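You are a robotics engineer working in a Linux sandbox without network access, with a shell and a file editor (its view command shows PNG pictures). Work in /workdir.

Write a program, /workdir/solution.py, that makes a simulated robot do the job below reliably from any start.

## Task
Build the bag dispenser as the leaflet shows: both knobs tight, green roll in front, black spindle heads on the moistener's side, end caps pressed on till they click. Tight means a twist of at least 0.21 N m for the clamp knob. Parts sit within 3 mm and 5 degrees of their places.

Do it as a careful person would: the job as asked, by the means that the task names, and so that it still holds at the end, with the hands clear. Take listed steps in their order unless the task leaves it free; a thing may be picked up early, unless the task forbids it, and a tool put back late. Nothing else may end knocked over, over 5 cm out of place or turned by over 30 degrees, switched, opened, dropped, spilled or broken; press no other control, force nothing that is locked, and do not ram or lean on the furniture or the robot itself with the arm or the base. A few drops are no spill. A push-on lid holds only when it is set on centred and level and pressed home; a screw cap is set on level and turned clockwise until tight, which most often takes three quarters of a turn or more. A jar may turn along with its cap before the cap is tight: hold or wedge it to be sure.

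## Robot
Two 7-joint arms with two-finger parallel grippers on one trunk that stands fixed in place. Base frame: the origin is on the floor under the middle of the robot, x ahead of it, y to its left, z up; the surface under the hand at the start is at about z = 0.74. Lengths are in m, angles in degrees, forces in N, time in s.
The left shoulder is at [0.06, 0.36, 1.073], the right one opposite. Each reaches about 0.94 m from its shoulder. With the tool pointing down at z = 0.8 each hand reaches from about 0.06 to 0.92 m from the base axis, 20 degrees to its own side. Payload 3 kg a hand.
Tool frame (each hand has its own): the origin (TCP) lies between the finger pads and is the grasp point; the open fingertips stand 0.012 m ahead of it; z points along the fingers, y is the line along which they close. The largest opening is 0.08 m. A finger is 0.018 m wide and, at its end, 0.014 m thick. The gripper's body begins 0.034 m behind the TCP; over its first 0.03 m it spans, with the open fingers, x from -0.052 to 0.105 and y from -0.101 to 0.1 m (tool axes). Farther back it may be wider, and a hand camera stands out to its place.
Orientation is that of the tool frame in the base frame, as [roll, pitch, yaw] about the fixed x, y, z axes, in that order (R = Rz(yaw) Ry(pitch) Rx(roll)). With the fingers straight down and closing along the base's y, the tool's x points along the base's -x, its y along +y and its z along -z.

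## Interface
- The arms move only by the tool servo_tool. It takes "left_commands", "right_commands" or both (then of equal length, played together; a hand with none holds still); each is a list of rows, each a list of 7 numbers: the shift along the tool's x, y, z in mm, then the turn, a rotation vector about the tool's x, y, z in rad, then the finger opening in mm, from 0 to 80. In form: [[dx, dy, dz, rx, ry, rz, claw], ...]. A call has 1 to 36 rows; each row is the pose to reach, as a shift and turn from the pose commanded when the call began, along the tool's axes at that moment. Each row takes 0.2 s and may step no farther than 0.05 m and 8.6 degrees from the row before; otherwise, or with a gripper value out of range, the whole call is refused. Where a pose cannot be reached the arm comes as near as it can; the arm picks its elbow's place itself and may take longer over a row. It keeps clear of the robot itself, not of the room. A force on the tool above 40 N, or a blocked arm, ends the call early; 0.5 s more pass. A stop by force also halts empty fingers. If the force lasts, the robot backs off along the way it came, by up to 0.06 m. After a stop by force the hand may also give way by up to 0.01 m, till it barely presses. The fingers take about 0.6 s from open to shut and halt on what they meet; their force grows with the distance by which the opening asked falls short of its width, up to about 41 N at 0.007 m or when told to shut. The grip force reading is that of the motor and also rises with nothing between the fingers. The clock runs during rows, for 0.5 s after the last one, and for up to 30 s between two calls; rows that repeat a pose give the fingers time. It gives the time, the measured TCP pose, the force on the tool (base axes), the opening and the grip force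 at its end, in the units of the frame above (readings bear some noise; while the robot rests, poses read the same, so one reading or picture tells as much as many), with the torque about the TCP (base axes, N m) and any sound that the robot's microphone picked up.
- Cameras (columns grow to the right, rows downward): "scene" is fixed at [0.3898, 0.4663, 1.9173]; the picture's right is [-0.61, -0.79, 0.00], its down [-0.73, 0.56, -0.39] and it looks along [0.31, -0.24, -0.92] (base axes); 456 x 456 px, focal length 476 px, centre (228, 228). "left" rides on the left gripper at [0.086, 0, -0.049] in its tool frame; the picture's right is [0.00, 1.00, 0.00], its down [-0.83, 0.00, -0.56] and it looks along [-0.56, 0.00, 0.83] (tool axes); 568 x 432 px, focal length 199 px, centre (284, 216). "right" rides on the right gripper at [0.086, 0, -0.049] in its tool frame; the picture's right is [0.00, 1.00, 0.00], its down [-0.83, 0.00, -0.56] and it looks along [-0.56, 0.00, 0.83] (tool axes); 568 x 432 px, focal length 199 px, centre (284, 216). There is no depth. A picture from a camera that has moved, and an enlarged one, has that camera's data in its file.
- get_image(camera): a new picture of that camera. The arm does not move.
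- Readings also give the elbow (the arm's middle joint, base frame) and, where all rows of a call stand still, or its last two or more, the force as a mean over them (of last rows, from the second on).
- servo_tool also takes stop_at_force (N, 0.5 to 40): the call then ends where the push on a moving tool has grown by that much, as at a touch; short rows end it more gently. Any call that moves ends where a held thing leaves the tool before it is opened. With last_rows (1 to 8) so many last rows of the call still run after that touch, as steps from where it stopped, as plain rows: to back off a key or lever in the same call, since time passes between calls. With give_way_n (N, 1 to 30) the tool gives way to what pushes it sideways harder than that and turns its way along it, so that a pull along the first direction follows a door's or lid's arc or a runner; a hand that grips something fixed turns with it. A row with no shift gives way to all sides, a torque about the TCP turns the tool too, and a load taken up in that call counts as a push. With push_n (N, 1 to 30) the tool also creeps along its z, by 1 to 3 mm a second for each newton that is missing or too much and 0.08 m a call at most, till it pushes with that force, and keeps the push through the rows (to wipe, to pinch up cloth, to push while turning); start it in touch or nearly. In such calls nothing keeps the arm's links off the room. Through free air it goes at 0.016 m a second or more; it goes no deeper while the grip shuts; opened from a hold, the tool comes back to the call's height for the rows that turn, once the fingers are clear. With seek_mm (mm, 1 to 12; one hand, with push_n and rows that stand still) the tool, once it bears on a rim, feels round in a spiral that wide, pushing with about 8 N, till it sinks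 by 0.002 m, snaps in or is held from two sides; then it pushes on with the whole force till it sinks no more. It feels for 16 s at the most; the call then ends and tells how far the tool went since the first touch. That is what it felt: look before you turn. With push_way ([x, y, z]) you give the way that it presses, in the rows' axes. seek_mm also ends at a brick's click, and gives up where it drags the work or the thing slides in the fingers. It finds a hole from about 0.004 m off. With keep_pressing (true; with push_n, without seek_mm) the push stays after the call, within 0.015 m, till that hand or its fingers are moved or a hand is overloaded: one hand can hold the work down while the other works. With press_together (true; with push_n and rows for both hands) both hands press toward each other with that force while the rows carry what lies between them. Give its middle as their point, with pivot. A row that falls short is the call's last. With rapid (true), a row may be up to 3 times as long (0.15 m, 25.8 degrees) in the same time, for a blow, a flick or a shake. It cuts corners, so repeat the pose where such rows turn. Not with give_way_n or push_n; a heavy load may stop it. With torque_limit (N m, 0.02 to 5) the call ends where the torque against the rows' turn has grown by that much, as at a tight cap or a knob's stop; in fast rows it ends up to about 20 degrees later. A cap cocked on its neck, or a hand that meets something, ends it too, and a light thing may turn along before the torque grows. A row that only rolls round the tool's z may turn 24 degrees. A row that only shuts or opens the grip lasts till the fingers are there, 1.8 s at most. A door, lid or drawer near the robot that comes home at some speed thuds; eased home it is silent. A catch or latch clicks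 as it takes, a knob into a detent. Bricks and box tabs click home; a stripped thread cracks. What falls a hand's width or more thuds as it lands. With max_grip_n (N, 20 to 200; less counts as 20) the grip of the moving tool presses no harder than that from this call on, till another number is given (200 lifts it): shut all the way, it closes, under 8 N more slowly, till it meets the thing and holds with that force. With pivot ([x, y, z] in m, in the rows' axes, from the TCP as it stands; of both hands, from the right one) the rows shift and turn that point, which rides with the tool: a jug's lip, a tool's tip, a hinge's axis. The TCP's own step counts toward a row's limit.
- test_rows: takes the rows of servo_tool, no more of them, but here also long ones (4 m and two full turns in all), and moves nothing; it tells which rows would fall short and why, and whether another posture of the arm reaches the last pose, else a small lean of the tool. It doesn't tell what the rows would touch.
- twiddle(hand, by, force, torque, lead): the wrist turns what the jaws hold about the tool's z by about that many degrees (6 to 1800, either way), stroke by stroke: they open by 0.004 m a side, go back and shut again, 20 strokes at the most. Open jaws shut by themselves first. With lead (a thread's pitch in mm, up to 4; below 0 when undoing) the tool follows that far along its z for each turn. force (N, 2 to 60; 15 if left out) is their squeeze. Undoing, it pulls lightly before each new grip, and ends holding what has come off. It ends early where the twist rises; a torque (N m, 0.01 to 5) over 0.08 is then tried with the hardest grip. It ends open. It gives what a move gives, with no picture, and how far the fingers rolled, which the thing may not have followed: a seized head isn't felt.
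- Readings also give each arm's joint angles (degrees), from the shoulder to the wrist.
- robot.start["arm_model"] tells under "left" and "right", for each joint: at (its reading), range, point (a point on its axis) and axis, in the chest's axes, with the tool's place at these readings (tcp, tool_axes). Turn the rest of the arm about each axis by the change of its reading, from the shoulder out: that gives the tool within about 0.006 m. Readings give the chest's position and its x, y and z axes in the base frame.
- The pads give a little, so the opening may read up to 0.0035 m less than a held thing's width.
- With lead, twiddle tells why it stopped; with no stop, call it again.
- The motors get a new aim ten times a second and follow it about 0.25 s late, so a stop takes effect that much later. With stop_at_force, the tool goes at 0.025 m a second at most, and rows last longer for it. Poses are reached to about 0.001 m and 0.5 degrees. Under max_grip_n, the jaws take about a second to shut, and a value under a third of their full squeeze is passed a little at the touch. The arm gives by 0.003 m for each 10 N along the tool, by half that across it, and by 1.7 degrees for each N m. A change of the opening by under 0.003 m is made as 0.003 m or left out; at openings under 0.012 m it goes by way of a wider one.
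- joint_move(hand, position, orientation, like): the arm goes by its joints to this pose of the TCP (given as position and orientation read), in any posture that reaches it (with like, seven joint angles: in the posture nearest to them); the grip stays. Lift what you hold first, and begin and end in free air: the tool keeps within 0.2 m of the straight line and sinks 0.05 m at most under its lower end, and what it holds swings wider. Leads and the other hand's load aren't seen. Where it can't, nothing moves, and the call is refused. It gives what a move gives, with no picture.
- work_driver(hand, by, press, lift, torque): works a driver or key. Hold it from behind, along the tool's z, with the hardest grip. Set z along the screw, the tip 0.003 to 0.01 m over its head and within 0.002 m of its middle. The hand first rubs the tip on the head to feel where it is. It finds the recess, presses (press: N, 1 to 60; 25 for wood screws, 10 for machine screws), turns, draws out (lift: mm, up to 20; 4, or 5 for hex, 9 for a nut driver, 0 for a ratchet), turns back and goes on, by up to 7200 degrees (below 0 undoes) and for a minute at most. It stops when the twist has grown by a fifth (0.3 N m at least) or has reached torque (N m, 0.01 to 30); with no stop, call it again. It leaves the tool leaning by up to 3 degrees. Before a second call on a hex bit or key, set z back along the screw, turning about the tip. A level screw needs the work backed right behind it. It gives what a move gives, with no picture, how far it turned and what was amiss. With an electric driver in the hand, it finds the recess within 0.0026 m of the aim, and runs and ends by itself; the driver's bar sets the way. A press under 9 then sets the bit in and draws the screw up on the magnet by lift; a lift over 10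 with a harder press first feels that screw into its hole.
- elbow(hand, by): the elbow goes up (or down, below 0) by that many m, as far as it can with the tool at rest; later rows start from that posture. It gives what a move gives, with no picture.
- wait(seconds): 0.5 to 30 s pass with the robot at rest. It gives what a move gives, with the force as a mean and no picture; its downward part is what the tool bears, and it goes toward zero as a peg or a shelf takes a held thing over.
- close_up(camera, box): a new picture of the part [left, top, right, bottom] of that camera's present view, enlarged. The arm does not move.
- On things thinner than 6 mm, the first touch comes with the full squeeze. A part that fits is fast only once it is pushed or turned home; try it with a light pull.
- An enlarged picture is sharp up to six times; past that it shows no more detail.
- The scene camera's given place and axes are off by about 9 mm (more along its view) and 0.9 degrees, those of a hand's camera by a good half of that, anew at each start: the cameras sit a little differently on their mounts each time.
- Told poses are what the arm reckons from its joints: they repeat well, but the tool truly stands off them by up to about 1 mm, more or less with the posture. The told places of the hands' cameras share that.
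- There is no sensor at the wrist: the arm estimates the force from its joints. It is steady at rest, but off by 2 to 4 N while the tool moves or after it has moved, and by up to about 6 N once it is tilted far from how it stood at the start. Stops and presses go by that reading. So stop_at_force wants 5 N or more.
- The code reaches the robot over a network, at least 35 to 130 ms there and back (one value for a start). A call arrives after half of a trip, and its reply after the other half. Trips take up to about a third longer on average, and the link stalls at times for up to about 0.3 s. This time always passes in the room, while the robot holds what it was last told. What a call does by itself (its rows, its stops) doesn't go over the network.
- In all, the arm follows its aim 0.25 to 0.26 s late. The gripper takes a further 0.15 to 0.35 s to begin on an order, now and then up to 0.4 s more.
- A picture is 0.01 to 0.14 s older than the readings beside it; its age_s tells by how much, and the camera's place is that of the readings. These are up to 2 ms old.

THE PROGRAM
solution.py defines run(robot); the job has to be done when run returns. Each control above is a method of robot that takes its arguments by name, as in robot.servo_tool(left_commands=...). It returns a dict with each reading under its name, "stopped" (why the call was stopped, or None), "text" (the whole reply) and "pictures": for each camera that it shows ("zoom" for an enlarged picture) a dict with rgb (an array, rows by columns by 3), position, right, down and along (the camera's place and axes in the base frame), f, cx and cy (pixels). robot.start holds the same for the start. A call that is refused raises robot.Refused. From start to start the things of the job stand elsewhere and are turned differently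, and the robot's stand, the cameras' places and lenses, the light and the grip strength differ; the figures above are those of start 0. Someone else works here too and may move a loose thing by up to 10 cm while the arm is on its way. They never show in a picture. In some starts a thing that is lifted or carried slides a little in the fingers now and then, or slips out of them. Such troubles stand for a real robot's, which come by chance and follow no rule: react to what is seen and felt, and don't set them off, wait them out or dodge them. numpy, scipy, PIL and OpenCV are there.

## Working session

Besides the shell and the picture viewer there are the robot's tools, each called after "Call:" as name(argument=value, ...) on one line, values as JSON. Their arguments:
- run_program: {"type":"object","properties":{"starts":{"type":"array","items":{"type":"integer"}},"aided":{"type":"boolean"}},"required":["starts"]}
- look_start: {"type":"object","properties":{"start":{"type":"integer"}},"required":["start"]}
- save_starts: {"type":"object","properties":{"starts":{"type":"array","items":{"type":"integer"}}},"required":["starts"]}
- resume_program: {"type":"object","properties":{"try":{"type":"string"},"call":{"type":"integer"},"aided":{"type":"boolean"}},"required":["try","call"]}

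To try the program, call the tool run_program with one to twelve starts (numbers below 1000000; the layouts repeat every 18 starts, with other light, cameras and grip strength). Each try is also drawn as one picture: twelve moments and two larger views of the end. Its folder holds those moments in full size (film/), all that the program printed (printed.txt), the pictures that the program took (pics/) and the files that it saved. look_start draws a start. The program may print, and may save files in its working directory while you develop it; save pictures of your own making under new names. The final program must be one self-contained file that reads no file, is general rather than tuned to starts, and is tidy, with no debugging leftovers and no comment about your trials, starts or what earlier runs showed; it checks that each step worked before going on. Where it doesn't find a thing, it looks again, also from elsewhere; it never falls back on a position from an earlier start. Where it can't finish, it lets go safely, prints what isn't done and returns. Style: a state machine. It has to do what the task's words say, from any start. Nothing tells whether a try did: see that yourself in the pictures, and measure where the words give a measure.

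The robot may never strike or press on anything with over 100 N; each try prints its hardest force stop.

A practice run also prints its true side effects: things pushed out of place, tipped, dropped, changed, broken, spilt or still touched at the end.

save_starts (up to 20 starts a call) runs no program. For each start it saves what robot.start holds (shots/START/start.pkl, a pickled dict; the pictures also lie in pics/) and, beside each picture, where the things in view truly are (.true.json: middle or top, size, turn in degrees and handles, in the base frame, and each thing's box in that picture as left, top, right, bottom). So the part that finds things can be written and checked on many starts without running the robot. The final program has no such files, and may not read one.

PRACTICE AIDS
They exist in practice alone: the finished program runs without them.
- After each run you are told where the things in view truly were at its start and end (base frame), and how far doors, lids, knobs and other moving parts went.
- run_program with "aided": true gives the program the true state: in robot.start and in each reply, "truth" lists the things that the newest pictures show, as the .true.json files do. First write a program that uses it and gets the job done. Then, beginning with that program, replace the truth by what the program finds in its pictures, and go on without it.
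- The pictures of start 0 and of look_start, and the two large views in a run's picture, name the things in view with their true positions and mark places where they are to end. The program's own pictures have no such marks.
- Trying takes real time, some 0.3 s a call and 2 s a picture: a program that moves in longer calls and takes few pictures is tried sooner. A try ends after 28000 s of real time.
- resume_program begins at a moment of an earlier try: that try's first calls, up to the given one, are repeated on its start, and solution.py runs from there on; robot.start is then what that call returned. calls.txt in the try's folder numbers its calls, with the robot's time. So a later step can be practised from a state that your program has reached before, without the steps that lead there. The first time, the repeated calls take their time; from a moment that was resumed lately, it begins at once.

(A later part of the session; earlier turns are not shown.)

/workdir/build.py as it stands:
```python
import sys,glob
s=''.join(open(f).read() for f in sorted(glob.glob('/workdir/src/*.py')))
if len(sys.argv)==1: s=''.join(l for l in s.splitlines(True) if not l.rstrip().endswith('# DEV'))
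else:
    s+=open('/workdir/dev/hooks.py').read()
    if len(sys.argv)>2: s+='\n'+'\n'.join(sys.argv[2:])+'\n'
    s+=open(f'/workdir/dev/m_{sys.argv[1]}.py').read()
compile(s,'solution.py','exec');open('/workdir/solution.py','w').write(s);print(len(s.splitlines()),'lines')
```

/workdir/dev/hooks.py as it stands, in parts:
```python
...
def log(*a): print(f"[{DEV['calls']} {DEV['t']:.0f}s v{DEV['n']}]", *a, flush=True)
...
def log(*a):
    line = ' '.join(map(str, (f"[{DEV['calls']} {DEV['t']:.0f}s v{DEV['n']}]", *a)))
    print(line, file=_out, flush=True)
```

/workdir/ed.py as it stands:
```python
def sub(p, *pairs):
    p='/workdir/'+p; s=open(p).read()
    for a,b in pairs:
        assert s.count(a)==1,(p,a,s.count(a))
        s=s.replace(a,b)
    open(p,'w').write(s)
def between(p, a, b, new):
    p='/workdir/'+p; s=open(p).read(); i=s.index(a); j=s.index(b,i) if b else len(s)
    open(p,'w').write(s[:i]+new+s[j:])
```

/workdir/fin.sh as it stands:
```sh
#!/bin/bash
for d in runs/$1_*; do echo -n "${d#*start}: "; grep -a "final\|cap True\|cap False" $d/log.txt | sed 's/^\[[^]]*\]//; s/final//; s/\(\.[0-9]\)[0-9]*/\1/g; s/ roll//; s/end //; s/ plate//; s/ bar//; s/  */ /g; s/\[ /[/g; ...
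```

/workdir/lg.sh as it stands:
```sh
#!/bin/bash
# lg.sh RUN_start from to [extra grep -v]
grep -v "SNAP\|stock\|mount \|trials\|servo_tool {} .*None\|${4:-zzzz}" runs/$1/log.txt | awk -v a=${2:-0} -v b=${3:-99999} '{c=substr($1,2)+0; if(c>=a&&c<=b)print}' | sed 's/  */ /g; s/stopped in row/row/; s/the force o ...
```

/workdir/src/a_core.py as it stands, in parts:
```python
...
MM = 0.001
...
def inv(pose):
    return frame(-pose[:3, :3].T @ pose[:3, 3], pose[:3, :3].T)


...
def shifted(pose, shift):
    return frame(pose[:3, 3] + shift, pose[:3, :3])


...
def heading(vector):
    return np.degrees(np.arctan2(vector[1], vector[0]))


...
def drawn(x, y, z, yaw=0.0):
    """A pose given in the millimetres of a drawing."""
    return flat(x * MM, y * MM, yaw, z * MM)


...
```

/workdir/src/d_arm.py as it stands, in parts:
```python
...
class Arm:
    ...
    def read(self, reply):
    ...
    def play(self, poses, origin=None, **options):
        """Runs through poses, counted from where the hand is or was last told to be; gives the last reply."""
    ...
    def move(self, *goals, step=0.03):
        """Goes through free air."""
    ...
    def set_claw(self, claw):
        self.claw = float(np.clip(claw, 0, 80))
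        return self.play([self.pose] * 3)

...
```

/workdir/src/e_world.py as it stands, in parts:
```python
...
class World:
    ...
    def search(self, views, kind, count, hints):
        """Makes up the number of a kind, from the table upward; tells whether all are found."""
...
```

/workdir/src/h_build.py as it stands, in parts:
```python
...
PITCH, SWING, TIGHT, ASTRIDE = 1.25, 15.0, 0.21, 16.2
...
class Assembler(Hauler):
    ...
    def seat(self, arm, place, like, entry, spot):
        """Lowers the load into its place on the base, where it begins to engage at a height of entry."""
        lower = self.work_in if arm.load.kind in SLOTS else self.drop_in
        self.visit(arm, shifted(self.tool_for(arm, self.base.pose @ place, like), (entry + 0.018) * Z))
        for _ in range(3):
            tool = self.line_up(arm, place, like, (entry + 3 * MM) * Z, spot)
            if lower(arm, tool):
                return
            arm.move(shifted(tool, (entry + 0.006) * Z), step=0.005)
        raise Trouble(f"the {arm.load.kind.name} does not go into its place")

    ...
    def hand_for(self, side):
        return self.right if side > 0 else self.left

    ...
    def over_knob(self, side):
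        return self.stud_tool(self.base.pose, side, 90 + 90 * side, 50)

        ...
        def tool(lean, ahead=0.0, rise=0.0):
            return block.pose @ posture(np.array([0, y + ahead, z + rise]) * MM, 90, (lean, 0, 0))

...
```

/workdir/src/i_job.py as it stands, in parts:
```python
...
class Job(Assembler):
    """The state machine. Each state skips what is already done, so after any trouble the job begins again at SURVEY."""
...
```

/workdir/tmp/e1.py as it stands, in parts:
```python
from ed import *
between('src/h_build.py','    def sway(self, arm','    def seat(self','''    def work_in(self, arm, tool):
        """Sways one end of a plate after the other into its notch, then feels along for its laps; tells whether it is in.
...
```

Call:
run_program(starts=[136,137,138,139,140,141])

```text
start 136: the program ran to its end; ended at 1586 s after 777 calls; force stops 0; side effects: none; picture: runs/063_start136/film.png
truly, at the start (base frame, m): dispenser base middle [0.799, 0.043, 0.754], turned -17.0 degrees; dispenser cheek middle [0.894, -0.164, 0.782], turned -85.0 degrees; dispenser cheek middle [0.975, 0.287, 0.782], turned 2.0 degrees; green produce roll middle [0.646, 0.321, 0.765], turned -171.0 degrees; roll spindle middle [0.621, -0.359, 0.766], turned -156.0 degrees; red produce roll middle [0.725, 0.28, 0.765], turned -176.0 degrees; roll spindle middle [0.677, -0.338, 0.766], turned -156.0 degrees; tongue bar middle [0.81, 0.456, 0.771], turned -90.0 degrees; notice plate middle [0.866, 0.456, 0.785], turned -90.0 degrees; finger moistener middle [0.817, -0.351, 0.756], turned 139.0 degrees; clamp knob middle [0.643, -0.154, 0.755], turned -120.0 degrees; clamp knob middle [0.718, -0.153, 0.755], turned -79.0 degrees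; end cap middle [0.629, 0.435, 0.751], turned -146.0 degrees; end cap middle [0.736, 0.476, 0.751], turned 143.0 degrees; spindle rest middle [0.644, -0.337, 0.754], turned -69.0 degrees
truly, at the end (base frame, m): dispenser base middle [0.654, 0.081, 0.754], turned -87.0 degrees; dispenser cheek middle [0.659, -0.01, 0.79], turned -88.0 degrees; dispenser cheek middle [0.65, 0.171, 0.79], turned 92.0 degrees; green produce roll middle [0.618, 0.079, 0.792], turned -177.0 degrees; roll spindle middle [0.619, 0.077, 0.795], turned -176.0 degrees; red produce roll middle [0.69, 0.082, 0.792], turned -177.0 degrees; roll spindle middle [0.691, 0.079, 0.795], turned -177.0 degrees; tongue bar middle [0.582, 0.078, 0.828], turned -87.0 degrees; notice plate middle [0.726, 0.083, 0.842], turned -87.0 degrees; finger moistener middle [0.599, -0.038, 0.764], turned 156.0 degrees; clamp knob middle [0.66, -0.034, 0.768], turned -119.0 degrees; clamp knob middle [0.648, 0.195, 0.768], turned -137.0 degrees; end cap middle [0.686, 0.158, 0.795], turned -178.0 degrees; end cap middle [0.614, 0.156, 0.795], turned -177.0 degrees; bread bag roll middle [0.674, -0.687, 0.762], turned 0.0 degrees; spindle rest middle [0.644, -0.338, 0.754], turned -69.0 degrees
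The dispenser is built.

start 137: the program ran to its end; ended at 1521 s after 704 calls; force stops 0; side effects: none; picture: runs/063_start137/film.png
truly, at the start (base frame, m): dispenser base middle [0.725, 0.092, 0.754], turned -107.0 degrees; dispenser cheek middle [0.88, -0.218, 0.782], turned -90.0 degrees; dispenser cheek middle [0.964, 0.211, 0.782], turned 27.0 degrees; green produce roll middle [0.611, 0.369, 0.765], turned 176.0 degrees; roll spindle middle [0.666, -0.367, 0.766], turned -176.0 degrees; red produce roll middle [0.717, 0.375, 0.765], turned 167.0 degrees; roll spindle middle [0.726, -0.365, 0.766], turned -176.0 degrees; tongue bar middle [0.84, 0.475, 0.771], turned -111.0 degrees; notice plate middle [0.893, 0.454, 0.785], turned -111.0 degrees; finger moistener middle [0.831, -0.311, 0.756], turned -123.0 degrees; clamp knob middle [0.591, -0.135, 0.755], turned -79.0 degrees; clamp knob middle [0.692, -0.223, 0.755], turned 75.0 degrees; end cap middle [0.649, 0.459, 0.751], turned 179.0 degrees; end cap middle [0.638, 0.502, 0.751], turned -158.0 degrees; spindle rest middle [0.695, -0.354, 0.754], turned -88.0 degrees
truly, at the end (base frame, m): dispenser base middle [0.684, 0.098, 0.754], turned -92.0 degrees; dispenser cheek middle [0.681, 0.007, 0.79], turned -93.0 degrees; dispenser cheek middle [0.687, 0.189, 0.79], turned 87.0 degrees; green produce roll middle [0.648, 0.098, 0.792], turned -2.0 degrees; roll spindle middle [0.648, 0.097, 0.795], turned 179.0 degrees; red produce roll middle [0.72, 0.097, 0.792], turned 178.0 degrees; roll spindle middle [0.72, 0.094, 0.795], turned -1.0 degrees; tongue bar middle [0.611, 0.102, 0.828], turned -91.0 degrees; notice plate middle [0.756, 0.094, 0.842],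 turned -92.0 degrees; finger moistener middle [0.618, -0.017, 0.764], turned -110.0 degrees; clamp knob middle [0.68, -0.017, 0.768], turned -95.0 degrees; clamp knob middle [0.688, 0.213, 0.768], turned -169.0 degrees; end cap middle [0.722, 0.173, 0.795], turned -1.0 degrees; end cap middle [0.65, 0.176, 0.795], turned 0.0 degrees; bread bag roll middle [0.674, -0.687, 0.762], turned 0.0 degrees; spindle rest middle [0.695, -0.354, 0.754], turned -89.0 degrees
While trying to hang the rolls on their spindles: the red roll is not where it was thought to be.
The dispenser is built.

start 138: the program ran to its end; ended at 1464 s after 693 calls; force stops 0; side effects: none; picture: runs/063_start138/film.png
truly, at the start (base frame, m): dispenser base middle [0.786, 0.093, 0.754], turned -115.0 degrees; dispenser cheek middle [0.839, -0.177, 0.782], turned 117.0 degrees; dispenser cheek middle [0.864, 0.327, 0.782], turned 97.0 degrees; green produce roll middle [0.605, 0.363, 0.765], turned 179.0 degrees; roll spindle middle [0.612, -0.291, 0.766], turned -165.0 degrees; red produce roll middle [0.704, 0.365, 0.765], turned 160.0 degrees; roll spindle middle [0.67, -0.278, 0.766], turned -165.0 degrees; tongue bar middle [0.889, 0.506, 0.771], turned -106.0 degrees; notice plate middle [0.943, 0.491, 0.785], turned -106.0 degrees; finger moistener middle [0.804, -0.323, 0.756], turned -121.0 degrees; clamp knob middle [0.601, -0.146, 0.755], turned -107.0 degrees; clamp knob middle [0.591, -0.053, 0.755], turned -74.0 degrees; end cap middle [0.593, 0.473, 0.751], turned 179.0 degrees; end cap middle [0.648, 0.504, 0.751], turned 175.0 degrees; spindle rest middle [0.639, -0.272, 0.754], turned -77.0 degrees
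truly, at the end (base frame, m): dispenser base middle [0.644, 0.122, 0.754], turned -91.0 degrees; dispenser cheek middle [0.646, 0.213, 0.79], turned 88.0 degrees; dispenser cheek middle [0.643, 0.031, 0.79], turned -92.0 degrees; green produce roll middle [0.609, 0.123, 0.792], turned 180.0 degrees; roll spindle middle [0.608, 0.121, 0.795], turned 180.0 degrees; red produce roll middle [0.681, 0.121, 0.792], turned -1.0 degrees; roll spindle middle [0.68, 0.118, 0.795], turned -1.0 degrees; tongue bar middle [0.572, 0.125, 0.828], turned -91.0 degrees; notice plate middle [0.717, 0.119, 0.842], turned -90.0 degrees; finger moistener middle [0.581, 0.008, 0.764], turned -106.0 degrees; clamp knob middle [0.646, 0.237, 0.768], turned -111.0 degrees; clamp knob middle [0.642, 0.007, 0.768], turned -93.0 degrees; end cap middle [0.681, 0.197, 0.795], turned 179.0 degrees; end cap middle [0.609, 0.2, 0.795], turned 180.0 degrees; bread bag roll middle [0.674, -0.637, 0.762], turned 0.0 degrees; snack bag roll middle [0.674, -0.712, 0.762], turned 0.0 degrees
While trying to set the cheeks on the base: the cheek is not where it was thought to be.
The dispenser is built.

start 139: the program ran to its end; ended at 1673 s after 821 calls; force stops 1, the hardest at 40 N; side effects: none; picture: runs/063_start139/film.png
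truly, at the start (base frame, m): dispenser base middle [0.736, 0.156, 0.754], turned 37.0 degrees; dispenser cheek middle [0.844, -0.107, 0.782], turned -84.0 degrees; dispenser cheek middle [0.869, 0.374, 0.782], turned 90.0 degrees; green produce roll middle [0.632, 0.408, 0.765], turned 162.0 degrees; roll spindle middle [0.653, -0.223, 0.766], turned 178.0 degrees; red produce roll middle [0.736, 0.45, 0.765], turned -173.0 degrees; roll spindle middle [0.713, -0.229, 0.766], turned 178.0 degrees; tongue bar middle [0.837, 0.523, 0.771], turned -68.0 degrees; notice plate middle [0.889, 0.544, 0.785], turned -68.0 degrees; finger moistener middle [0.83, -0.237, 0.756], turned -115.0 degrees; clamp knob middle [0.607, -0.095, 0.755], turned 68.0 degrees; clamp knob middle [0.672, -0.05, 0.755], turned -107.0 degrees; end cap middle [0.66, 0.503, 0.751], turned -176.0 degrees; end cap middle [0.615, 0.542, 0.751], turned 173.0 degrees; spindle rest middle [0.684, -0.214, 0.754], turned -95.0 degrees
truly, at the end (base frame, m): dispenser base middle [0.662, 0.134, 0.754], turned -92.0 degrees; dispenser cheek middle [0.659, 0.044, 0.79], turned -93.0 degrees; dispenser cheek middle [0.665, 0.225, 0.79], turned 87.0 degrees; green produce roll middle [0.626, 0.136, 0.792], turned 179.0 degrees; roll spindle middle [0.698, 0.129, 0.795], turned -2.0 degrees; red produce roll middle [0.698, 0.133, 0.792], turned -1.0 degrees; roll spindle middle [0.626, 0.133, 0.795], turned 179.0 degrees; tongue bar middle [0.59, 0.139, 0.828], turned -92.0 degrees; notice plate middle [0.734, 0.131, 0.842], turned -91.0 degrees; finger moistener middle [0.596, 0.021, 0.764], turned -102.0 degrees; clamp knob middle [0.665, 0.249, 0.768], turned 65.0 degrees; clamp knob middle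 [0.658, 0.019, 0.768], turned -125.0 degrees; end cap middle [0.7, 0.208, 0.795], turned -1.0 degrees; end cap middle [0.628, 0.212, 0.795], turned 178.0 degrees; bread bag roll middle [0.674, -0.587, 0.762], turned 0.0 degrees; snack bag roll middle [0.674, -0.662, 0.762], turned 0.0 degrees
While trying to turn the base toward the robot: the base is not where it was thought to be.
The dispenser is built.

start 140: the program ran to its end; ended at 2578 s after 1221 calls; force stops 0; side effects: none; picture: runs/063_start140/film.png
truly, at the start (base frame, m): dispenser base middle [0.802, 0.014, 0.754], turned 95.0 degrees; dispenser cheek middle [0.878, -0.238, 0.782], turned 86.0 degrees; dispenser cheek middle [0.849, 0.282, 0.782], turned 9.0 degrees; green produce roll middle [0.637, 0.27, 0.765], turned 160.0 degrees; roll spindle middle [0.643, -0.357, 0.766], turned -144.0 degrees; red produce roll middle [0.723, 0.32, 0.765], turned -180.0 degrees; roll spindle middle [0.693, -0.324, 0.766], turned -144.0 degrees; tongue bar middle [0.792, 0.487, 0.771], turned -91.0 degrees; notice plate middle [0.848, 0.486, 0.785], turned -91.0 degrees; finger moistener middle [0.849, -0.366, 0.756], turned -75.0 degrees; clamp knob middle [0.599, -0.126, 0.755], turned -95.0 degrees; clamp knob middle [0.678, -0.172, 0.755], turned -87.0 degrees; end cap middle [0.647, 0.502, 0.751], turned -152.0 degrees; end cap middle [0.628, 0.459, 0.751], turned -175.0 degrees; spindle rest middle [0.661, -0.33, 0.754], turned -56.0 degrees
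truly, at the end (base frame, m): dispenser base middle [0.662, 0.041, 0.754], turned -93.0 degrees; dispenser cheek middle [0.658, -0.05, 0.79], turned -94.0 degrees; dispenser cheek middle [0.667, 0.132, 0.79], turned 86.0 degrees; green produce roll middle [0.626, 0.043, 0.792], turned -24.0 degrees; roll spindle middle [0.626, 0.04, 0.795], turned 178.0 degrees; red produce roll middle [0.698, 0.038, 0.792], turned -3.0 degrees; roll spindle middle [0.698, 0.036, 0.795], turned 178.0 degrees; tongue bar middle [0.591, 0.045, 0.828], turned -93.0 degrees; notice plate middle [0.734, 0.035, 0.842], turned -93.0 degrees; finger moistener middle [0.595, -0.071, 0.764], turned -33.0 degrees; clamp knob middle [0.656, -0.074, 0.768], turned -120.0 degrees; clamp knob middle [0.668, 0.156, 0.768], turned -141.0 degrees; end cap middle [0.629, 0.119, 0.795], turned 177.0 degrees; end cap middle [0.701, 0.115, 0.795], turned -2.0 degrees; bread bag roll middle [0.674, -0.687, 0.762], turned 0.0 degrees; spindle rest middle [0.661, -0.33, 0.754], turned -56.0 degrees
While trying to set the cheeks on the base: the cheek is not where it was thought to be.
While trying to set the notice plate and the tongue bar in their notches: the notice plate does not go into its place.
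While trying to set the notice plate and the tongue bar in their notches: the notice plate does not go into its place.
The dispenser is built.

start 141: the program ran to its end; ended at 1585 s after 754 calls; force stops 0; side effects: none; picture: runs/063_start141/film.png
truly, at the start (base frame, m): dispenser base middle [0.761, 0.071, 0.754], turned -179.0 degrees; dispenser cheek middle [0.69, -0.113, 0.782], turned -64.0 degrees; dispenser cheek middle [0.881, 0.225, 0.782], turned 88.0 degrees; green produce roll middle [0.635, 0.328, 0.765], turned -174.0 degrees; roll spindle middle [0.635, -0.393, 0.766], turned 173.0 degrees; red produce roll middle [0.723, 0.322, 0.765], turned 179.0 degrees; roll spindle middle [0.694, -0.403, 0.766], turned 173.0 degrees; tongue bar middle [0.808, 0.389, 0.771], turned -103.0 degrees; notice plate middle [0.863, 0.376, 0.785], turned -103.0 degrees; finger moistener middle [0.829, -0.451, 0.756], turned -42.0 degrees; clamp knob middle [0.647, -0.226, 0.755], turned -17.0 degrees; clamp knob middle [0.786, -0.275, 0.755], turned -103.0 degrees; end cap middle [0.68, 0.467, 0.751], turned 177.0 degrees; end cap middle [0.673, 0.417, 0.751], turned 168.0 degrees; plate block middle [0.835, 0.382, 0.75], turned -103.0 degrees; spindle rest middle [0.666, -0.386, 0.754], turned -99.0 degrees
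truly, at the end (base frame, m): dispenser base middle [0.658, 0.036, 0.754], turned -89.0 degrees; dispenser cheek middle [0.656, 0.126, 0.79], turned 90.0 degrees; dispenser cheek middle [0.661, -0.055, 0.79], turned -90.0 degrees; green produce roll middle [0.622, 0.036, 0.792], turned -178.0 degrees; roll spindle middle [0.695, 0.033, 0.795], turned 2.0 degrees; red produce roll middle [0.695, 0.036, 0.792], turned 2.0 degrees; roll spindle middle [0.622, 0.032, 0.795], turned -178.0 degrees; tongue bar middle [0.587, 0.036, 0.828], turned -88.0 degrees; notice plate middle [0.731, 0.036, 0.842], turned -88.0 degrees; finger moistener middle [0.6, -0.081, 0.764], turned -26.0 degrees; clamp knob middle [0.661, -0.079, 0.768], turned -16.0 degrees; clamp knob middle [0.655, 0.151, 0.768], turned -161.0 degrees; end cap middle [0.62, 0.111, 0.795], turned 3.0 degrees; end cap middle [0.692, 0.112, 0.795], turned 2.0 degrees; spindle rest middle [0.666, -0.386, 0.754], turned -99.0 degrees; bread bag roll middle [0.674, -0.737, 0.762], turned 0.0 degrees
The dispenser is built.
```

```bash
cd /workdir; grep -a -B3 "TROUBLE BASE" runs/063_start139/log.txt | grep -av "SNAP\|trials\|stock\|mount" | sed 's/  */ /g; s/\[ /[/g' | cut -c1-170; grep -a "turned\|TROUBLE\|STATE PLATES\|STATE MOIST" runs/063_start140/log.txt | sed 's/  */ /g; s/\[ /[/g' | cut -c1-130; ./fin.sh 063 | grep ^140
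```

```text
[81 176s v23] measure left base 0.91 [-0.2 -0.88 0. ] [0. 0. -0.24]
[84 181s v23] left servo_tool {} [599. 221.5 767.9] [179.6 0.3 -117.4] F [-1.9 1.1 -0.1] M [-0.22 -0.08 0.02] w 7.3 36.6 | stopped in row 9 (left hand): the force on the 
[84 181s v23] haul 5 (1, 0) left 90 0.0 [-1.9 1.1 -0.1] 7.3 [599. 221.5 767.9] [179.6 0.3 -117.4]
[86 184s v23] TROUBLE BASE the base is not where it was thought to be
[417 812s v105] TROUBLE CHEEKS the cheek is not where it was thought to be
[504 976s v134] turned [-0.46 -0.19 0.64] [0.31 -0.01 0.81]
[617 1332s v166] turned [-0.14 -0.28 0.12] [0.15 -0.19 1.37]
[926 1964s v244] STATE PLATES
[989 2095s v260] TROUBLE PLATES the notice plate does not go into its place
[1024 2174s v274] STATE PLATES
[1086 2297s v288] TROUBLE PLATES the notice plate does not go into its place
[1121 2383s v302] STATE PLATES
[1188 2518s v320] STATE MOISTENER
140:  cap True -0.8 cap True -1.4 cheek[0.1 1. 0.8] cheek[-0.2 -0.1 0.0] knob[0.0 -0.1 -0.6] knob[0.1 -0.2 -0.3] red[0.2 -0.6 0.6] spindle[0.4 -0.0 -0.9] cap[-0.6 -1.2 2.9] green[-0.3 -0.3 0.3] spindle[0.2 -0.2 -0.1] cap[-1.0 -0.4 2.8] notice[0.4 -0.1 0.0] tongue[0.3 0.7 0.5] moistener[-0.3 0.1 0.2]
```

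View /workdir/runs/063_start140/film.png

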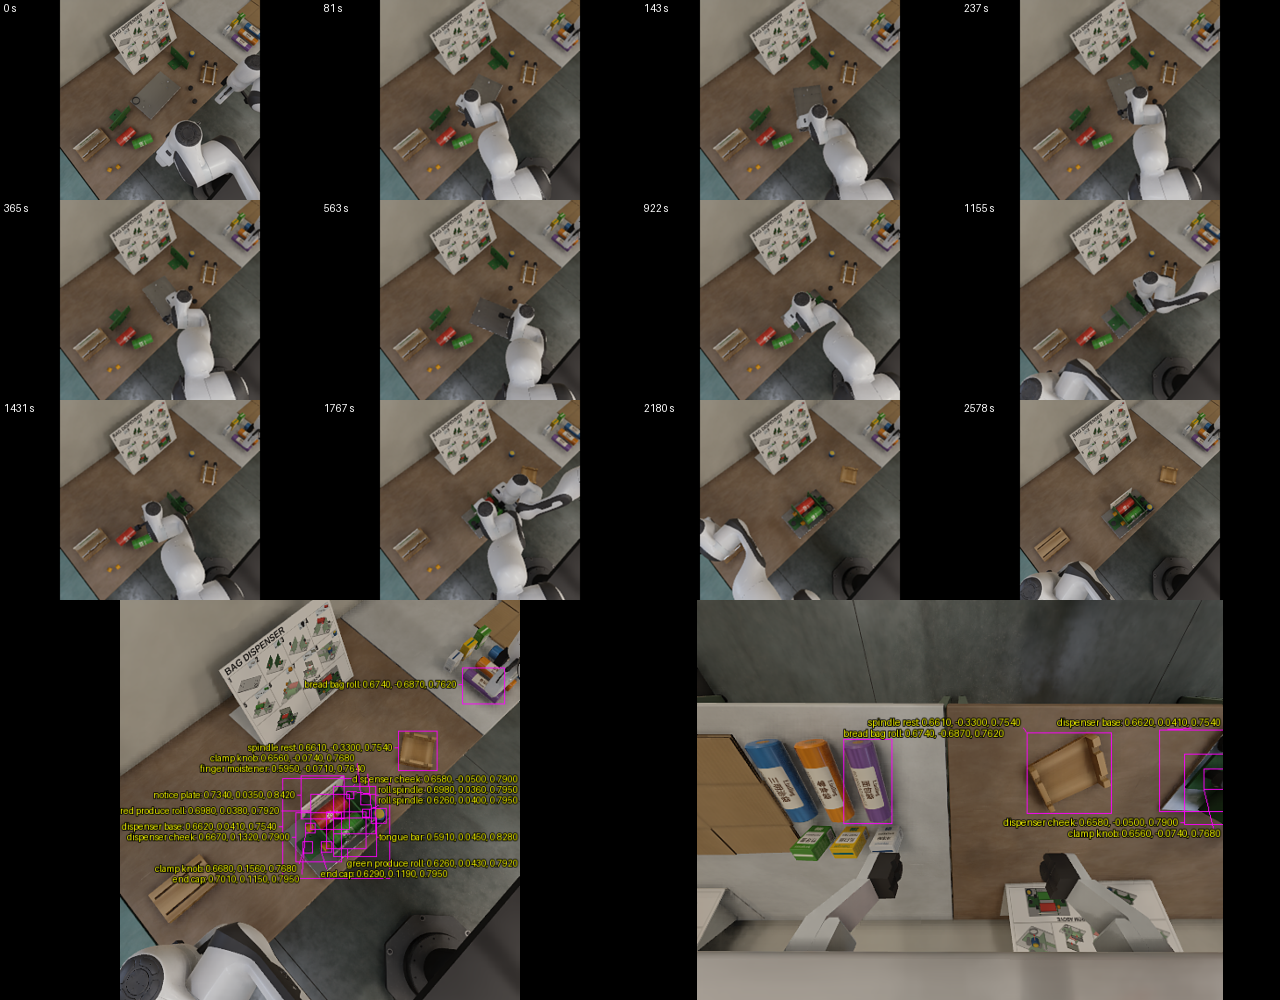

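```bash
cd /workdir && W=200 ./lg.sh 063_start140 926 990 "trials\|measure" | sed 's/left servo_tool//; s/ M \[[^]]*\]//' | tail -28; W=200 ./lg.sh 063_start140 1121 1160 "trials\|measure" | sed 's/left servo_tool//; s/ M \[[^]]*\]//' | head -12
```

```text
[926 1964s v244] sight base 0.56 [-0.34 -0.41 0.02] [-0.09 0.06 0.08] green roll 0.52 [0.06 -0.66 0.24] [0. -0.11 0.23]
[926 1964s v244] STATE PLATES
[928 1970s v245] slide -25.0 14 [812.2 486.7 778. ] [-180. 14. 179.3]
[930 1975s v245]  {'stop_at_force': 25} [786.6 486.3 782.6] [180. 14.1 178.9] F [3.3 1. 1.9] w 79.7 0.1 | None {}
[932 1977s v246] take notice plate left [837.2 486.1 813. ] [180. 0. 89.1] [733.8 36. 869.9] [-179.9 -0.1 87.4]
[935 1987s v247]  {'stop_at_force': 15} [837.1 484.5 813.2] [-179.8 -0.3 89.1] F [0.4 1.1 -0.8] w 44.6 0.0 | None {}
[945 2002s v250] sight base 0.58 [0.36 0.32 -0.42] [-0.13 0.06 -0.01] notice plate 0.94 [-0.02 0.03 2.23] [0.23 -0.4 -0. ]
[951 2008s v252] sight base 0.56 [0.13 0.36 -0.41] [-0.02 0.05 0.13] notice plate 0.83 [0.17 -0.1 1.21] [0.08 -0.24 -0.12]
[956 2022s v252]  {'stop_at_force': 14} [733.8 30.7 884.1] [-179.7 -4. 86.7] F [1.9 -1.2 -1. ] w 5.0 39.0 | None {}
[957 2029s v252]  {'stop_at_force': 14} [734.5 33.6 879.7] [-179.4 -1.5 87.5] F [2.2 -0.3 -0.9] w 5.0 38.9 | None {}
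[959 2033s v252]  {'stop_at_force': 16} [735. 34.8 869.9] [-179.5 -0.3 87.6] F [0.8 0.3 1.3] w 5.0 39.1 | row 13 (left hand): touch
[959 2033s v252] short [-0.52 0.34 6.4 ]
[962 2035s v254] sight base 0.57 [0.24 -0.07 -0.36] [-0.08 0.08 -0.09] notice plate 0.85 [0.05 -0.05 0.16] [-0.06 -0.14 0.05]
[966 2039s v256] sight base 0.54 [-0.27 0.01 -0.21] [-0.06 0.05 -0.01] notice plate 0.80 [0.04 -0.02 0.3 ] [0.08 -0.04 -0.1 ]
[968 2049s v256]  {'stop_at_force': 14} [733.8 31.2 884.6] [-179.6 -4.6 86.9] F [3.4 0.8 -0.3] w 5.0 39.3 | None {}
[969 2056s v256]  {'stop_at_force': 14} [734.2 33.6 879.7] [-179.3 -1.7 87.5] F [-1.3 0.3 -0.8] w 5.0 39.0 | None {}
[971 2060s v256]  {'stop_at_force': 16} [735.1 34.3 870.5] [-179.4 -1. 87.3] F [-3.1 -0.1 1.8] w 5.0 38.8 | row 13 (left hand): touch
[971 2060s v256] short [-0.22 0.34 7.33]
[974 2062s v258] sight base 0.54 [-0.15 0.34 -0.24] [0. 0.11 -0.01] notice plate 0.81 [0.34 -0.14 0.25] [-0.08 -0.33 0.01]
[980 2068s v260] sight base 0.55 [0.1 -0.28 -0.4 ] [-0.03 0.06 0.05] notice plate 0.84 [-0.05 0.21 -0.48] [0.06 0.06 0.08]
[985 2081s v260]  {'stop_at_force': 14} [734.3 31.1 883.3] [-179.4 -4.4 86.9] F [2.5 2.1 1.2] w 5.0 38.9 | None {}
[986 2089s v260]  {'stop_at_force': 14} [734.7 34.4 878.9] [-179. -1.7 87.5] F [1.4 -0.2 -1.6] w 5.0 38.7 | None {}
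[988 2093s v260]  {'stop_at_force': 16} [734.9 34.2 870.3] [-179.6 -0.9 87.5] F [1.1 0.3 1. ] w 5.0 39.2 | row 13 (left hand): touch
[988 2093s v260] short [-0.03 0.26 7.06]
[989 2095s v260] TROUBLE PLATES the notice plate does not go into its place
[989 2095s v260] STATE RECOVER
[1121 2383s v302] sight base 0.56 [-0.09 -0.63 -0.43] [0.02 0.01 0.04] green roll 0.56 [-0.11 -0.49 -0.62] [-0. 0.06 0.1 ]
[1121 2383s v302] STATE PLATES
[1121 2383s v302] take notice plate left [830.7 455.3 813. ] [180. 0. 89.] [732.3 6. 869.6] [180. -0. 87.3]
[1124 2394s v303]  {'stop_at_force': 15} [831.6 453.8 813.1] [180. -0.1 89.1] F [-0.7 -0.2 2.5] w 45.1 0.0 | None {}
[1134 2410s v306] sight base 0.78 [0.33 0.3 -0.16] [-0.03 0.03 0.01] notice plate 0.85 [-2.12 -0.16 1.58] [0.09 0.96 0.07]
[1140 2416s v308] sight base 0.76 [-0.01 0.58 0.29] [-0.03 0.05 0.02] notice plate 0.83 [1.29 -0.14 1.19] [-0.03 -1.17 -0.07]
[1145 2429s v308]  {'stop_at_force': 14} [732.3 2.1 885.6] [-179.7 -1.5 86.7] F [1.2 1. 1. ] w 5.0 39.0 | None {}
[1146 2436s v308]  {'stop_at_force': 14} [733.8 5.3 882.6] [-179.1 1.2 87.9] F [-0.4 -0.2 -0.8] w 5.0 38.8 | None {}
[1148 2441s v308]  {'stop_at_force': 16} [733.4 4.3 870.5] [-179.9 0.7 87.4] F [-3.9 0.2 11.2] w 5.0 38.6 | None {}
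[1148 2441s v308] short [0.38 -0.17 4.05]
[1152 2445s v310] sight base 0.79 [-0.31 0.62 0.25] [0.27 0.18 0.07] notice plate 0.86 [-0.49 0.08 0.87] [-0.05 0.01 0.11]
[1152 2445s v310] left notice plate [-0.24 -0.21 0.53]
```

```bash
cd /workdir && cat > pz.py <<'EOF'
import re,glob,sys,numpy as np
out=[]
for d in sorted(glob.glob('runs/*')):
    if int(d[5:8])<int(sys.argv[1]): continue
    try:L=open(d+'/log.txt',errors='ignore').read().split('\n')
    except:continue
    cur=None;row=[]
    for l in L:
        m=re.search(r'take (\w+).*\] \[([^\]]*)\] \[[^\]]*\]$',l)
        if m: cur=m[1];nom=float(m[2].split()[2])
        m=re.search(r"stop_at_force': \d+\} \[([^\]]*)\]",l)
        if m:z=float(m[1].split()[2])
        m=re.search(r'short \[([^\]]*)\]',l)
        if m and cur in sys.argv[2:]: row.append(f"{cur[0]} {float(m[1].split()[2]):.1f}/{z-nom:.1f}")
    if row: out.append(d.split('start')[1]+': '+' '.join(row))
print(' | '.join(out))
EOF
python3 pz.py 59 notice tongue; python3 pz.py 60 cheek moistener knob
```

```text
116: n 1.9/0.9 t 10.1/8.0 t 2.3/-0.1 | 117: n -0.1/0.1 t 0.3/-0.7 | 118: n -0.3/-0.3 t -0.1/-0.4 | 119: n 1.2/-0.6 t -0.1/-0.6 | 120: n -0.3/-0.6 t 0.3/0.2 | 121: n -1.6/-1.0 t 0.0/-0.3 | 110: n -0.3/1.4 t -0.7/1.1 | 122: n -0.0/-0.1 t 15.4/15.1 t 0.9/0.8 | 123: n 1.2/-0.3 t 0.5/1.6 | 124: n -0.3/-0.6 t 0.4/0.3 | 125: n 0.4/-0.2 t 0.7/-0.1 | 126: n 2.2/-0.5 t 0.7/0.5 | 127: n 0.3/0.6 t 0.3/-0.2 | 128: n 2.5/0.5 t 1.4/0.9 | 129: n -0.2/0.6 t 0.6/-0.1 | 130: n 0.4/0.6 t 1.1/0.7 | 131: n 0.1/0.7 t 0.4/-0.5 | 132: n 0.2/116.6 t 1.2/61.6 | 134: n 1.1/-0.9 t 1.4/-0.1 | 135: n 0.6/0.1 t 9.7/90.5 t 10.1/90.8 t 9.9/90.5 t 1.2/0.3 | 136: n 0.6/-1.0 t 0.9/0.2 | 137: n 0.8/-0.5 t 0.6/0.3 | 138: n 0.2/1.8 t 2.1/1.3 | 139: n 1.1/-0.4 t 0.3/0.0 | 140: n 6.4/0.0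 n 7.3/0.6 n 7.1/0.4 n 6.4/1.2 n 6.4/1.3 n 6.5/1.5 n 4.0/0.9 t 0.8/0.6 | 141: n 3.2/-0.1 t 2.0/2.4
109: c -0.4/-0.7 c 18.8/22.4 c -1.0/17.7 k 0.5/0.8 k 0.6/0.3 | 110: c -0.5/-0.3 c 0.2/-0.1 k 0.4/0.6 k 1.1/0.3 m 4.3/3.5 | 122: c 18.9/19.6 c -0.2/-1.3 k 0.4/1.0 k 1.0/-0.2 m 1.1/0.2 | 123: c -0.7/-0.5 c -0.1/-0.2 k 0.1/0.7 k 0.3/0.7 m 1.1/-0.1 | 124: c -0.5/-0.5 c -0.6/0.2 k 0.1/0.3 k 1.0/-0.1 m 0.9/-0.7 | 125: c -0.8/0.4 c -0.6/-1.1 k 0.4/-0.3 k -0.1/1.0 m 1.4/-1.4 | 126: c -0.5/-0.3 c 0.2/-0.1 k 0.4/0.1 k 8.8/7.8 m 0.9/0.2 | 127: c -0.5/-0.6 c -0.6/0.6 k 0.2/0.6 k 1.7/0.7 m 0.9/0.7 | 128: c -0.2/-0.5 c -0.3/-1.0 k 0.3/0.0 k 1.6/0.6 m 0.8/0.4 | 129: c -1.0/-0.8 c -0.3/3.8 k 0.3/0.0 k 0.6/8.3 m 0.7/0.1 | 130: c -0.2/1.0 c -0.4/-0.2 k -0.0/-0.1 k 9.1/7.7 m 1.2/0.1 | 131: c -1.0/0.0 c -0.1/-0.1 k 0.5/1.2 k 0.8/0.1 m 1.4/0.3 | 132: c -0.9/-0.8 c -0.0/-0.3 k 0.1/0.6 k 8.6/8.7 m 0.9/-0.7 | 134: c -0.4/0.7 c 0.2/0.0 k 0.1/0.3 k 8.9/7.8 m 1.0/-0.2 | 135: c -1.0/1.5 c -0.6/-0.9 k 0.3/-0.1 k -0.2/0.4 m 4.8/3.3 | 136: c -0.2/-0.1 c -0.8/2.6 k -0.0/1.1 k -0.3/0.5 m 1.2/0.0 | 137: c -0.1/-0.1 c -0.3/1.4 k 0.4/1.0 k 0.6/0.5 m 5.8/4.8 | 138: c -1.1/-0.3 c -0.3/0.1 k 0.2/1.1 k 0.8/0.9 m 1.2/0.3 | 139: c -1.0/0.0 c -0.5/-0.8 k 6.9/7.5 k -0.6/-0.9 m 0.9/0.9 | 140: c 0.3/0.0 c -1.0/-0.4 k 7.6/8.5 k 1.4/0.7 m 1.1/-0.2 | 141: c -0.3/0.5 c -0.2/-0.4 k 0.2/1.0 k 0.4/0.9 m 0.6/0.0
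```

```bash
cd /workdir && PYTHONPATH=.:$PYTHONPATH python3 - <<'EOF'
from ed import *
sub('src/h_build.py',('''        """Lowers the load into its place on the base, where it begins to engage at a height of entry."""
''','''        """Lowers the load into its place on the base, where it begins to engage at a height of entry.

        A part does not slide upward in the fingers, so the tool's place is taken to be hardly lower than planned.
        """
'''),('''            if lower(arm, tool):
''','''            tool = shifted(tool, max(0.0, like[2, 3] - 1 * MM - tool[2, 3]) * Z)
            if lower(arm, tool):
'''))
EOF
cat > kt.py <<'EOF'
import re,glob,sys,numpy as np
rows=[]
for d in sorted(glob.glob('runs/*')):
    if int(d[5:8])<int(sys.argv[1]): continue
    try:T=open(d+'/log.txt',errors='ignore').read()
    except:continue
    g=[float(x) for x in re.findall(r" w (?:2\d|7|5|4)\.\d (\d\d\.\d) \|",T)]
    W=[(np.array(a.split(),float),np.array(b.split(),float)) for a,b in re.findall(r'wound \[([^\]]*)\] \[([^\]]*)\]',T)]
    ends=[w for w,n in zip(W,W[1:]+[None]) if n is None or len(n[1])<=len(w[1])]
    if ends: rows.append((np.median(g) if g else 0,d.split('start')[1],' '.join(f"[{h[-1]:.1f} n{int((t>0.12).sum())} "+'/'.join(f'{100*x:.0f}' for x in t[-3:])+']' for h,t in ends)))
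for r in sorted(rows): print(f'{r[0]:.0f}N',r[1],r[2])
EOF
python3 kt.py 59
```

```text
24N 129 [-0.5 n3 19/25/20] [-0.1 n3 25/18/27]
30N 137 [-0.5 n2 -7/28/24] [-0.3 n3 21/6/9]
33N 118 [-0.5 n2 1/34/27] [-0.2 n4 19/16/24]
34N 127 [-0.4 n2 7/21/12] [-0.3 n4 16/19/17]
34N 124 [-1.0 n5 13/15/26] [-0.5 n2 1/42/26]
34N 125 [-0.9 n2 1/40/35] [-0.2 n2 0/29/33]
35N 116 [-0.3 n2 2/45/31] [0.0 n2 9/35/28]
35N 126 [-0.3 n2 2/29/48] [-0.4 n2 -3/34/26]
36N 121 [-0.6 n2 1/28/27] [-0.1 n2 2/22/29]
36N 134 [-0.4 n3 23/20/31] [-0.2 n3 15/21/22]
36N 109 [-0.7 n2 22/11/29] [-0.6 n2 4/30/24]
37N 139 [-0.7 n3 -6/34/31] [-0.5 n4 0/33/32]
37N 141 [-0.5 n2 -14/28/27] [-0.2 n3 8/34/24]
38N 132 [-0.4 n1 8/16/-6] [-0.2 n2 -6/32/36]
38N 136 [-0.6 n2 30/6/28] [-0.1 n2 25/9/26]
38N 119 [-0.6 n2 6/28/48] [-0.4 n2 0/46/33]
38N 130 [-0.5 n2 2/31/31] [-0.2 n2 1/43/44]
39N 117 [-0.5 n2 1/53/32] [-0.1 n2 -3/23/24]
39N 140 [-0.5 n4 15/18/19] [-0.4 n2 -1/32/25]
41N 120 [-0.2 n1 11/-5/33] [-0.1 n2 -3/22/30]
43N 138 [-0.5 n2 6/44/47] [-0.3 n2 0/29/25]
44N 135 [-0.6 n4 53/12/75] [-0.4 n2 -1/40/42]
45N 110 [-0.3 n2 -3/35/23] [-0.3 n2 -2/34/26]
46N 123 [-0.2 n3 14/25/34] [-0.3 n2 26/11/29]
46N 131 [-0.1 n2 9/35/27] [-0.4 n2 -4/33/29]
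47N 128 [-0.3 n3 48/9/34] [-0.3 n2 -2/25/37]
47N 122 [-0.5 n3 23/8/17] [-0.3 n3 -15/35/22]
```

```bash
cd /workdir && cat > dev/m_tq.py <<'EOF'
# torque profile of a wound-down knob
_tighten = Assembler.tighten
class Done(BaseException): pass
def tighten(self, knob, side):
    _tighten(self, knob, side); arm = self.hand_for(side); home = self.over_knob(side)
    at = lambda turn: home @ drawn(0, 0, 0, turn)
    arm.move(home, step=0.015)
    for rep in range(2):
        arm.move(at(-SWING)); arm.set_claw(0); m0 = arm.torque[2]; prof = []
        for t in np.arange(-SWING, SWING, 3):
            arm.play([at(t + 3)] * 2, at(t)); prof.append(arm.torque[2] - m0)
        g = arm.torque[2]; arm.set_claw(37); log('PROF', np.array(prof), round(g - arm.torque[2], 2))
    for gripping, limit in ((0, .12), (0, .16), (0, .21), (1, .21), (1, .21), (1, .25), (1, .25), (1, .3), (1, .35), (1, .45)):
        arm.move(at(-SWING)); arm.set_claw(0 if gripping else 37)
        r = arm.play([at(t) for t in np.linspace(-SWING, SWING, 21)[1:]], at(-SWING), torque_limit=limit); g = arm.torque[2]
        turn = heading((inv(home) @ arm.pose)[:3, 0]); arm.set_claw(37)
        log('LIM', gripping, limit, bool(r['stopped']), round(turn, 1), round(g - arm.torque[2], 2), r[arm.name + '_finger_force'])
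    arm.move(home, shifted(home, 0.06 * Z), step=0.015)
    if side < 0: raise Done()
Assembler.tighten = tighten
def run(robot):
    try: Job(robot).run()
    except Done: pass
EOF
python3 build.py tq; grep -ah "force stops\|^\[19 " runs/061_start129/log.txt | head -1 | cut -c1-50
```

```text
2480 lines
[19 40s v8]     stock base [769.2  58.2 754. ] [76
```

Call:
run_program(starts=[129,132,137])

```text
start 129: the program ran to its end; ended at 1374 s after 619 calls; force stops 1, the hardest at 40 N; side effects: none; picture: runs/064_start129/film.png
truly, at the start (base frame, m): dispenser base middle [0.769, 0.058, 0.754], turned 55.0 degrees; dispenser cheek middle [0.864, -0.235, 0.782], turned 66.0 degrees; dispenser cheek middle [0.958, 0.385, 0.782], turned -8.0 degrees; green produce roll middle [0.615, 0.345, 0.765], turned -174.0 degrees; roll spindle middle [0.645, -0.312, 0.766], turned 153.0 degrees; red produce roll middle [0.737, 0.341, 0.765], turned 178.0 degrees; roll spindle middle [0.697, -0.341, 0.766], turned 153.0 degrees; tongue bar middle [0.806, 0.438, 0.771], turned -90.0 degrees; notice plate middle [0.862, 0.438, 0.785], turned -90.0 degrees; finger moistener middle [0.862, -0.381, 0.756], turned -99.0 degrees; clamp knob middle [0.656, -0.175, 0.755], turned -83.0 degrees; clamp knob middle [0.594, -0.178, 0.755], turned -100.0 degrees; end cap middle [0.678, 0.405, 0.751], turned -165.0 degrees; end cap middle [0.634, 0.453, 0.751], turned -171.0 degrees; spindle rest middle [0.677, -0.316, 0.754], turned -120.0 degrees
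truly, at the end (base frame, m): dispenser base middle [0.658, 0.078, 0.754], turned -89.0 degrees; dispenser cheek middle [0.66, -0.013, 0.79], turned -90.0 degrees; dispenser cheek middle [0.657, 0.169, 0.79], turned 91.0 degrees; green produce roll middle [0.615, 0.345, 0.765], turned -174.0 degrees; roll spindle middle [0.645, -0.312, 0.766], turned 153.0 degrees; red produce roll middle [0.737, 0.341, 0.765], turned 178.0 degrees; roll spindle middle [0.697, -0.341, 0.766], turned 153.0 degrees; tongue bar middle [0.806, 0.438, 0.771], turned -90.0 degrees; notice plate middle [0.862, 0.438, 0.785], turned -90.0 degrees; finger moistener middle [0.862, -0.381, 0.756], turned -99.0 degrees; clamp knob middle [0.661, -0.037, 0.768], turned -85.0 degrees; clamp knob middle [0.656, 0.193, 0.768], turned -100.0 degrees; end cap middle [0.678, 0.405, 0.751], turned -165.0 degrees; end cap middle [0.634, 0.453, 0.751], turned -171.0 degrees; bread bag roll middle [0.674, -0.687, 0.762], turned 0.0 degrees; plate block middle [0.834, 0.438, 0.75], turned -90.0 degrees
While trying to turn the base toward the robot: the base is not where it was thought to be.

start 132: the program ran to its end; ended at 998 s after 439 calls; force stops 0; side effects: none; picture: runs/064_start132/film.png
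truly, at the start (base frame, m): dispenser base middle [0.697, 0.053, 0.754], turned -121.0 degrees; dispenser cheek middle [0.867, -0.202, 0.782], turned -114.0 degrees; dispenser cheek middle [0.951, 0.232, 0.782], turned -87.0 degrees; green produce roll middle [0.637, 0.306, 0.765], turned -168.0 degrees; roll spindle middle [0.623, -0.385, 0.766], turned 172.0 degrees; red produce roll middle [0.724, 0.293, 0.765], turned 180.0 degrees; roll spindle middle [0.682, -0.396, 0.766], turned 172.0 degrees; tongue bar middle [0.829, 0.416, 0.771], turned -115.0 degrees; notice plate middle [0.879, 0.392, 0.785], turned -115.0 degrees; finger moistener middle [0.852, -0.39, 0.756], turned -60.0 degrees; clamp knob middle [0.72, -0.153, 0.755], turned -61.0 degrees; clamp knob middle [0.644, -0.214, 0.755], turned -81.0 degrees; end cap middle [0.621, 0.427, 0.751], turned -178.0 degrees; end cap middle [0.687, 0.439, 0.751], turned -147.0 degrees; spindle rest middle [0.655, -0.379, 0.754], turned -101.0 degrees; plate block middle [0.854, 0.404, 0.75], turned -115.0 degrees
truly, at the end (base frame, m): dispenser base middle [0.668, 0.053, 0.754], turned -91.0 degrees; dispenser cheek middle [0.667, -0.038, 0.79], turned -92.0 degrees; dispenser cheek middle [0.67, 0.144, 0.79], turned 88.0 degrees; green produce roll middle [0.637, 0.306, 0.765], turned -168.0 degrees; roll spindle middle [0.623, -0.385, 0.766], turned 172.0 degrees; red produce roll middle [0.724, 0.293, 0.765], turned 180.0 degrees; roll spindle middle [0.682, -0.396, 0.766], turned 172.0 degrees; tongue bar middle [0.829, 0.416, 0.771], turned -115.0 degrees; notice plate middle [0.879, 0.392, 0.785], turned -115.0 degrees; finger moistener middle [0.852, -0.39, 0.756], turned -60.0 degrees;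 clamp knob middle [0.666, -0.062, 0.768], turned -70.0 degrees; clamp knob middle [0.67, 0.168, 0.768], turned -133.0 degrees; spindle rest middle [0.655, -0.379, 0.754], turned -101.0 degrees; plate block middle [0.854, 0.404, 0.75], turned -115.0 degrees; bread bag roll middle [0.674, -0.737, 0.762], turned 0.0 degrees; freezer sticker box middle [0.809, -0.733, 0.77], turned -87.0 degrees

start 137: the program ran to its end; ended at 1048 s after 454 calls; force stops 0; side effects: none; picture: runs/064_start137/film.png
truly, at the start (base frame, m): dispenser base middle [0.725, 0.092, 0.754], turned -107.0 degrees; dispenser cheek middle [0.88, -0.218, 0.782], turned -90.0 degrees; dispenser cheek middle [0.964, 0.211, 0.782], turned 27.0 degrees; green produce roll middle [0.611, 0.369, 0.765], turned 176.0 degrees; roll spindle middle [0.666, -0.367, 0.766], turned -176.0 degrees; red produce roll middle [0.717, 0.375, 0.765], turned 167.0 degrees; roll spindle middle [0.726, -0.365, 0.766], turned -176.0 degrees; tongue bar middle [0.84, 0.475, 0.771], turned -111.0 degrees; notice plate middle [0.893, 0.454, 0.785], turned -111.0 degrees; finger moistener middle [0.831, -0.311, 0.756], turned -123.0 degrees; clamp knob middle [0.591, -0.135, 0.755], turned -79.0 degrees; clamp knob middle [0.692, -0.223, 0.755], turned 75.0 degrees; end cap middle [0.649, 0.459, 0.751], turned 179.0 degrees; end cap middle [0.638, 0.502, 0.751], turned -158.0 degrees; spindle rest middle [0.695, -0.354, 0.754], turned -88.0 degrees
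truly, at the end (base frame, m): dispenser base middle [0.683, 0.098, 0.754], turned -92.0 degrees; dispenser cheek middle [0.68, 0.007, 0.79], turned -93.0 degrees; dispenser cheek middle [0.686, 0.189, 0.79], turned 87.0 degrees; green produce roll middle [0.611, 0.369, 0.765], turned 176.0 degrees; roll spindle middle [0.666, -0.367, 0.766], turned -176.0 degrees; red produce roll middle [0.717, 0.375, 0.765], turned 167.0 degrees; roll spindle middle [0.726, -0.365, 0.766], turned -176.0 degrees; finger moistener middle [0.831, -0.311, 0.756], turned -123.0 degrees; clamp knob middle [0.679, -0.017, 0.768], turned -98.0 degrees; clamp knob middle [0.687, 0.213, 0.768], turned -171.0 degrees; end cap middle [0.638, 0.502, 0.751], turned -158.0 degrees; bread bag roll middle [0.674, -0.687, 0.762], turned 0.0 degrees; spindle rest middle [0.695, -0.354, 0.754], turned -88.0 degrees; plate block middle [0.866, 0.465, 0.75], turned -111.0 degrees; snack bag roll middle [0.674, -0.762, 0.762], turned 0.0 degrees; freezer sticker box middle [0.809, -0.683, 0.77], turned -87.0 degrees
```

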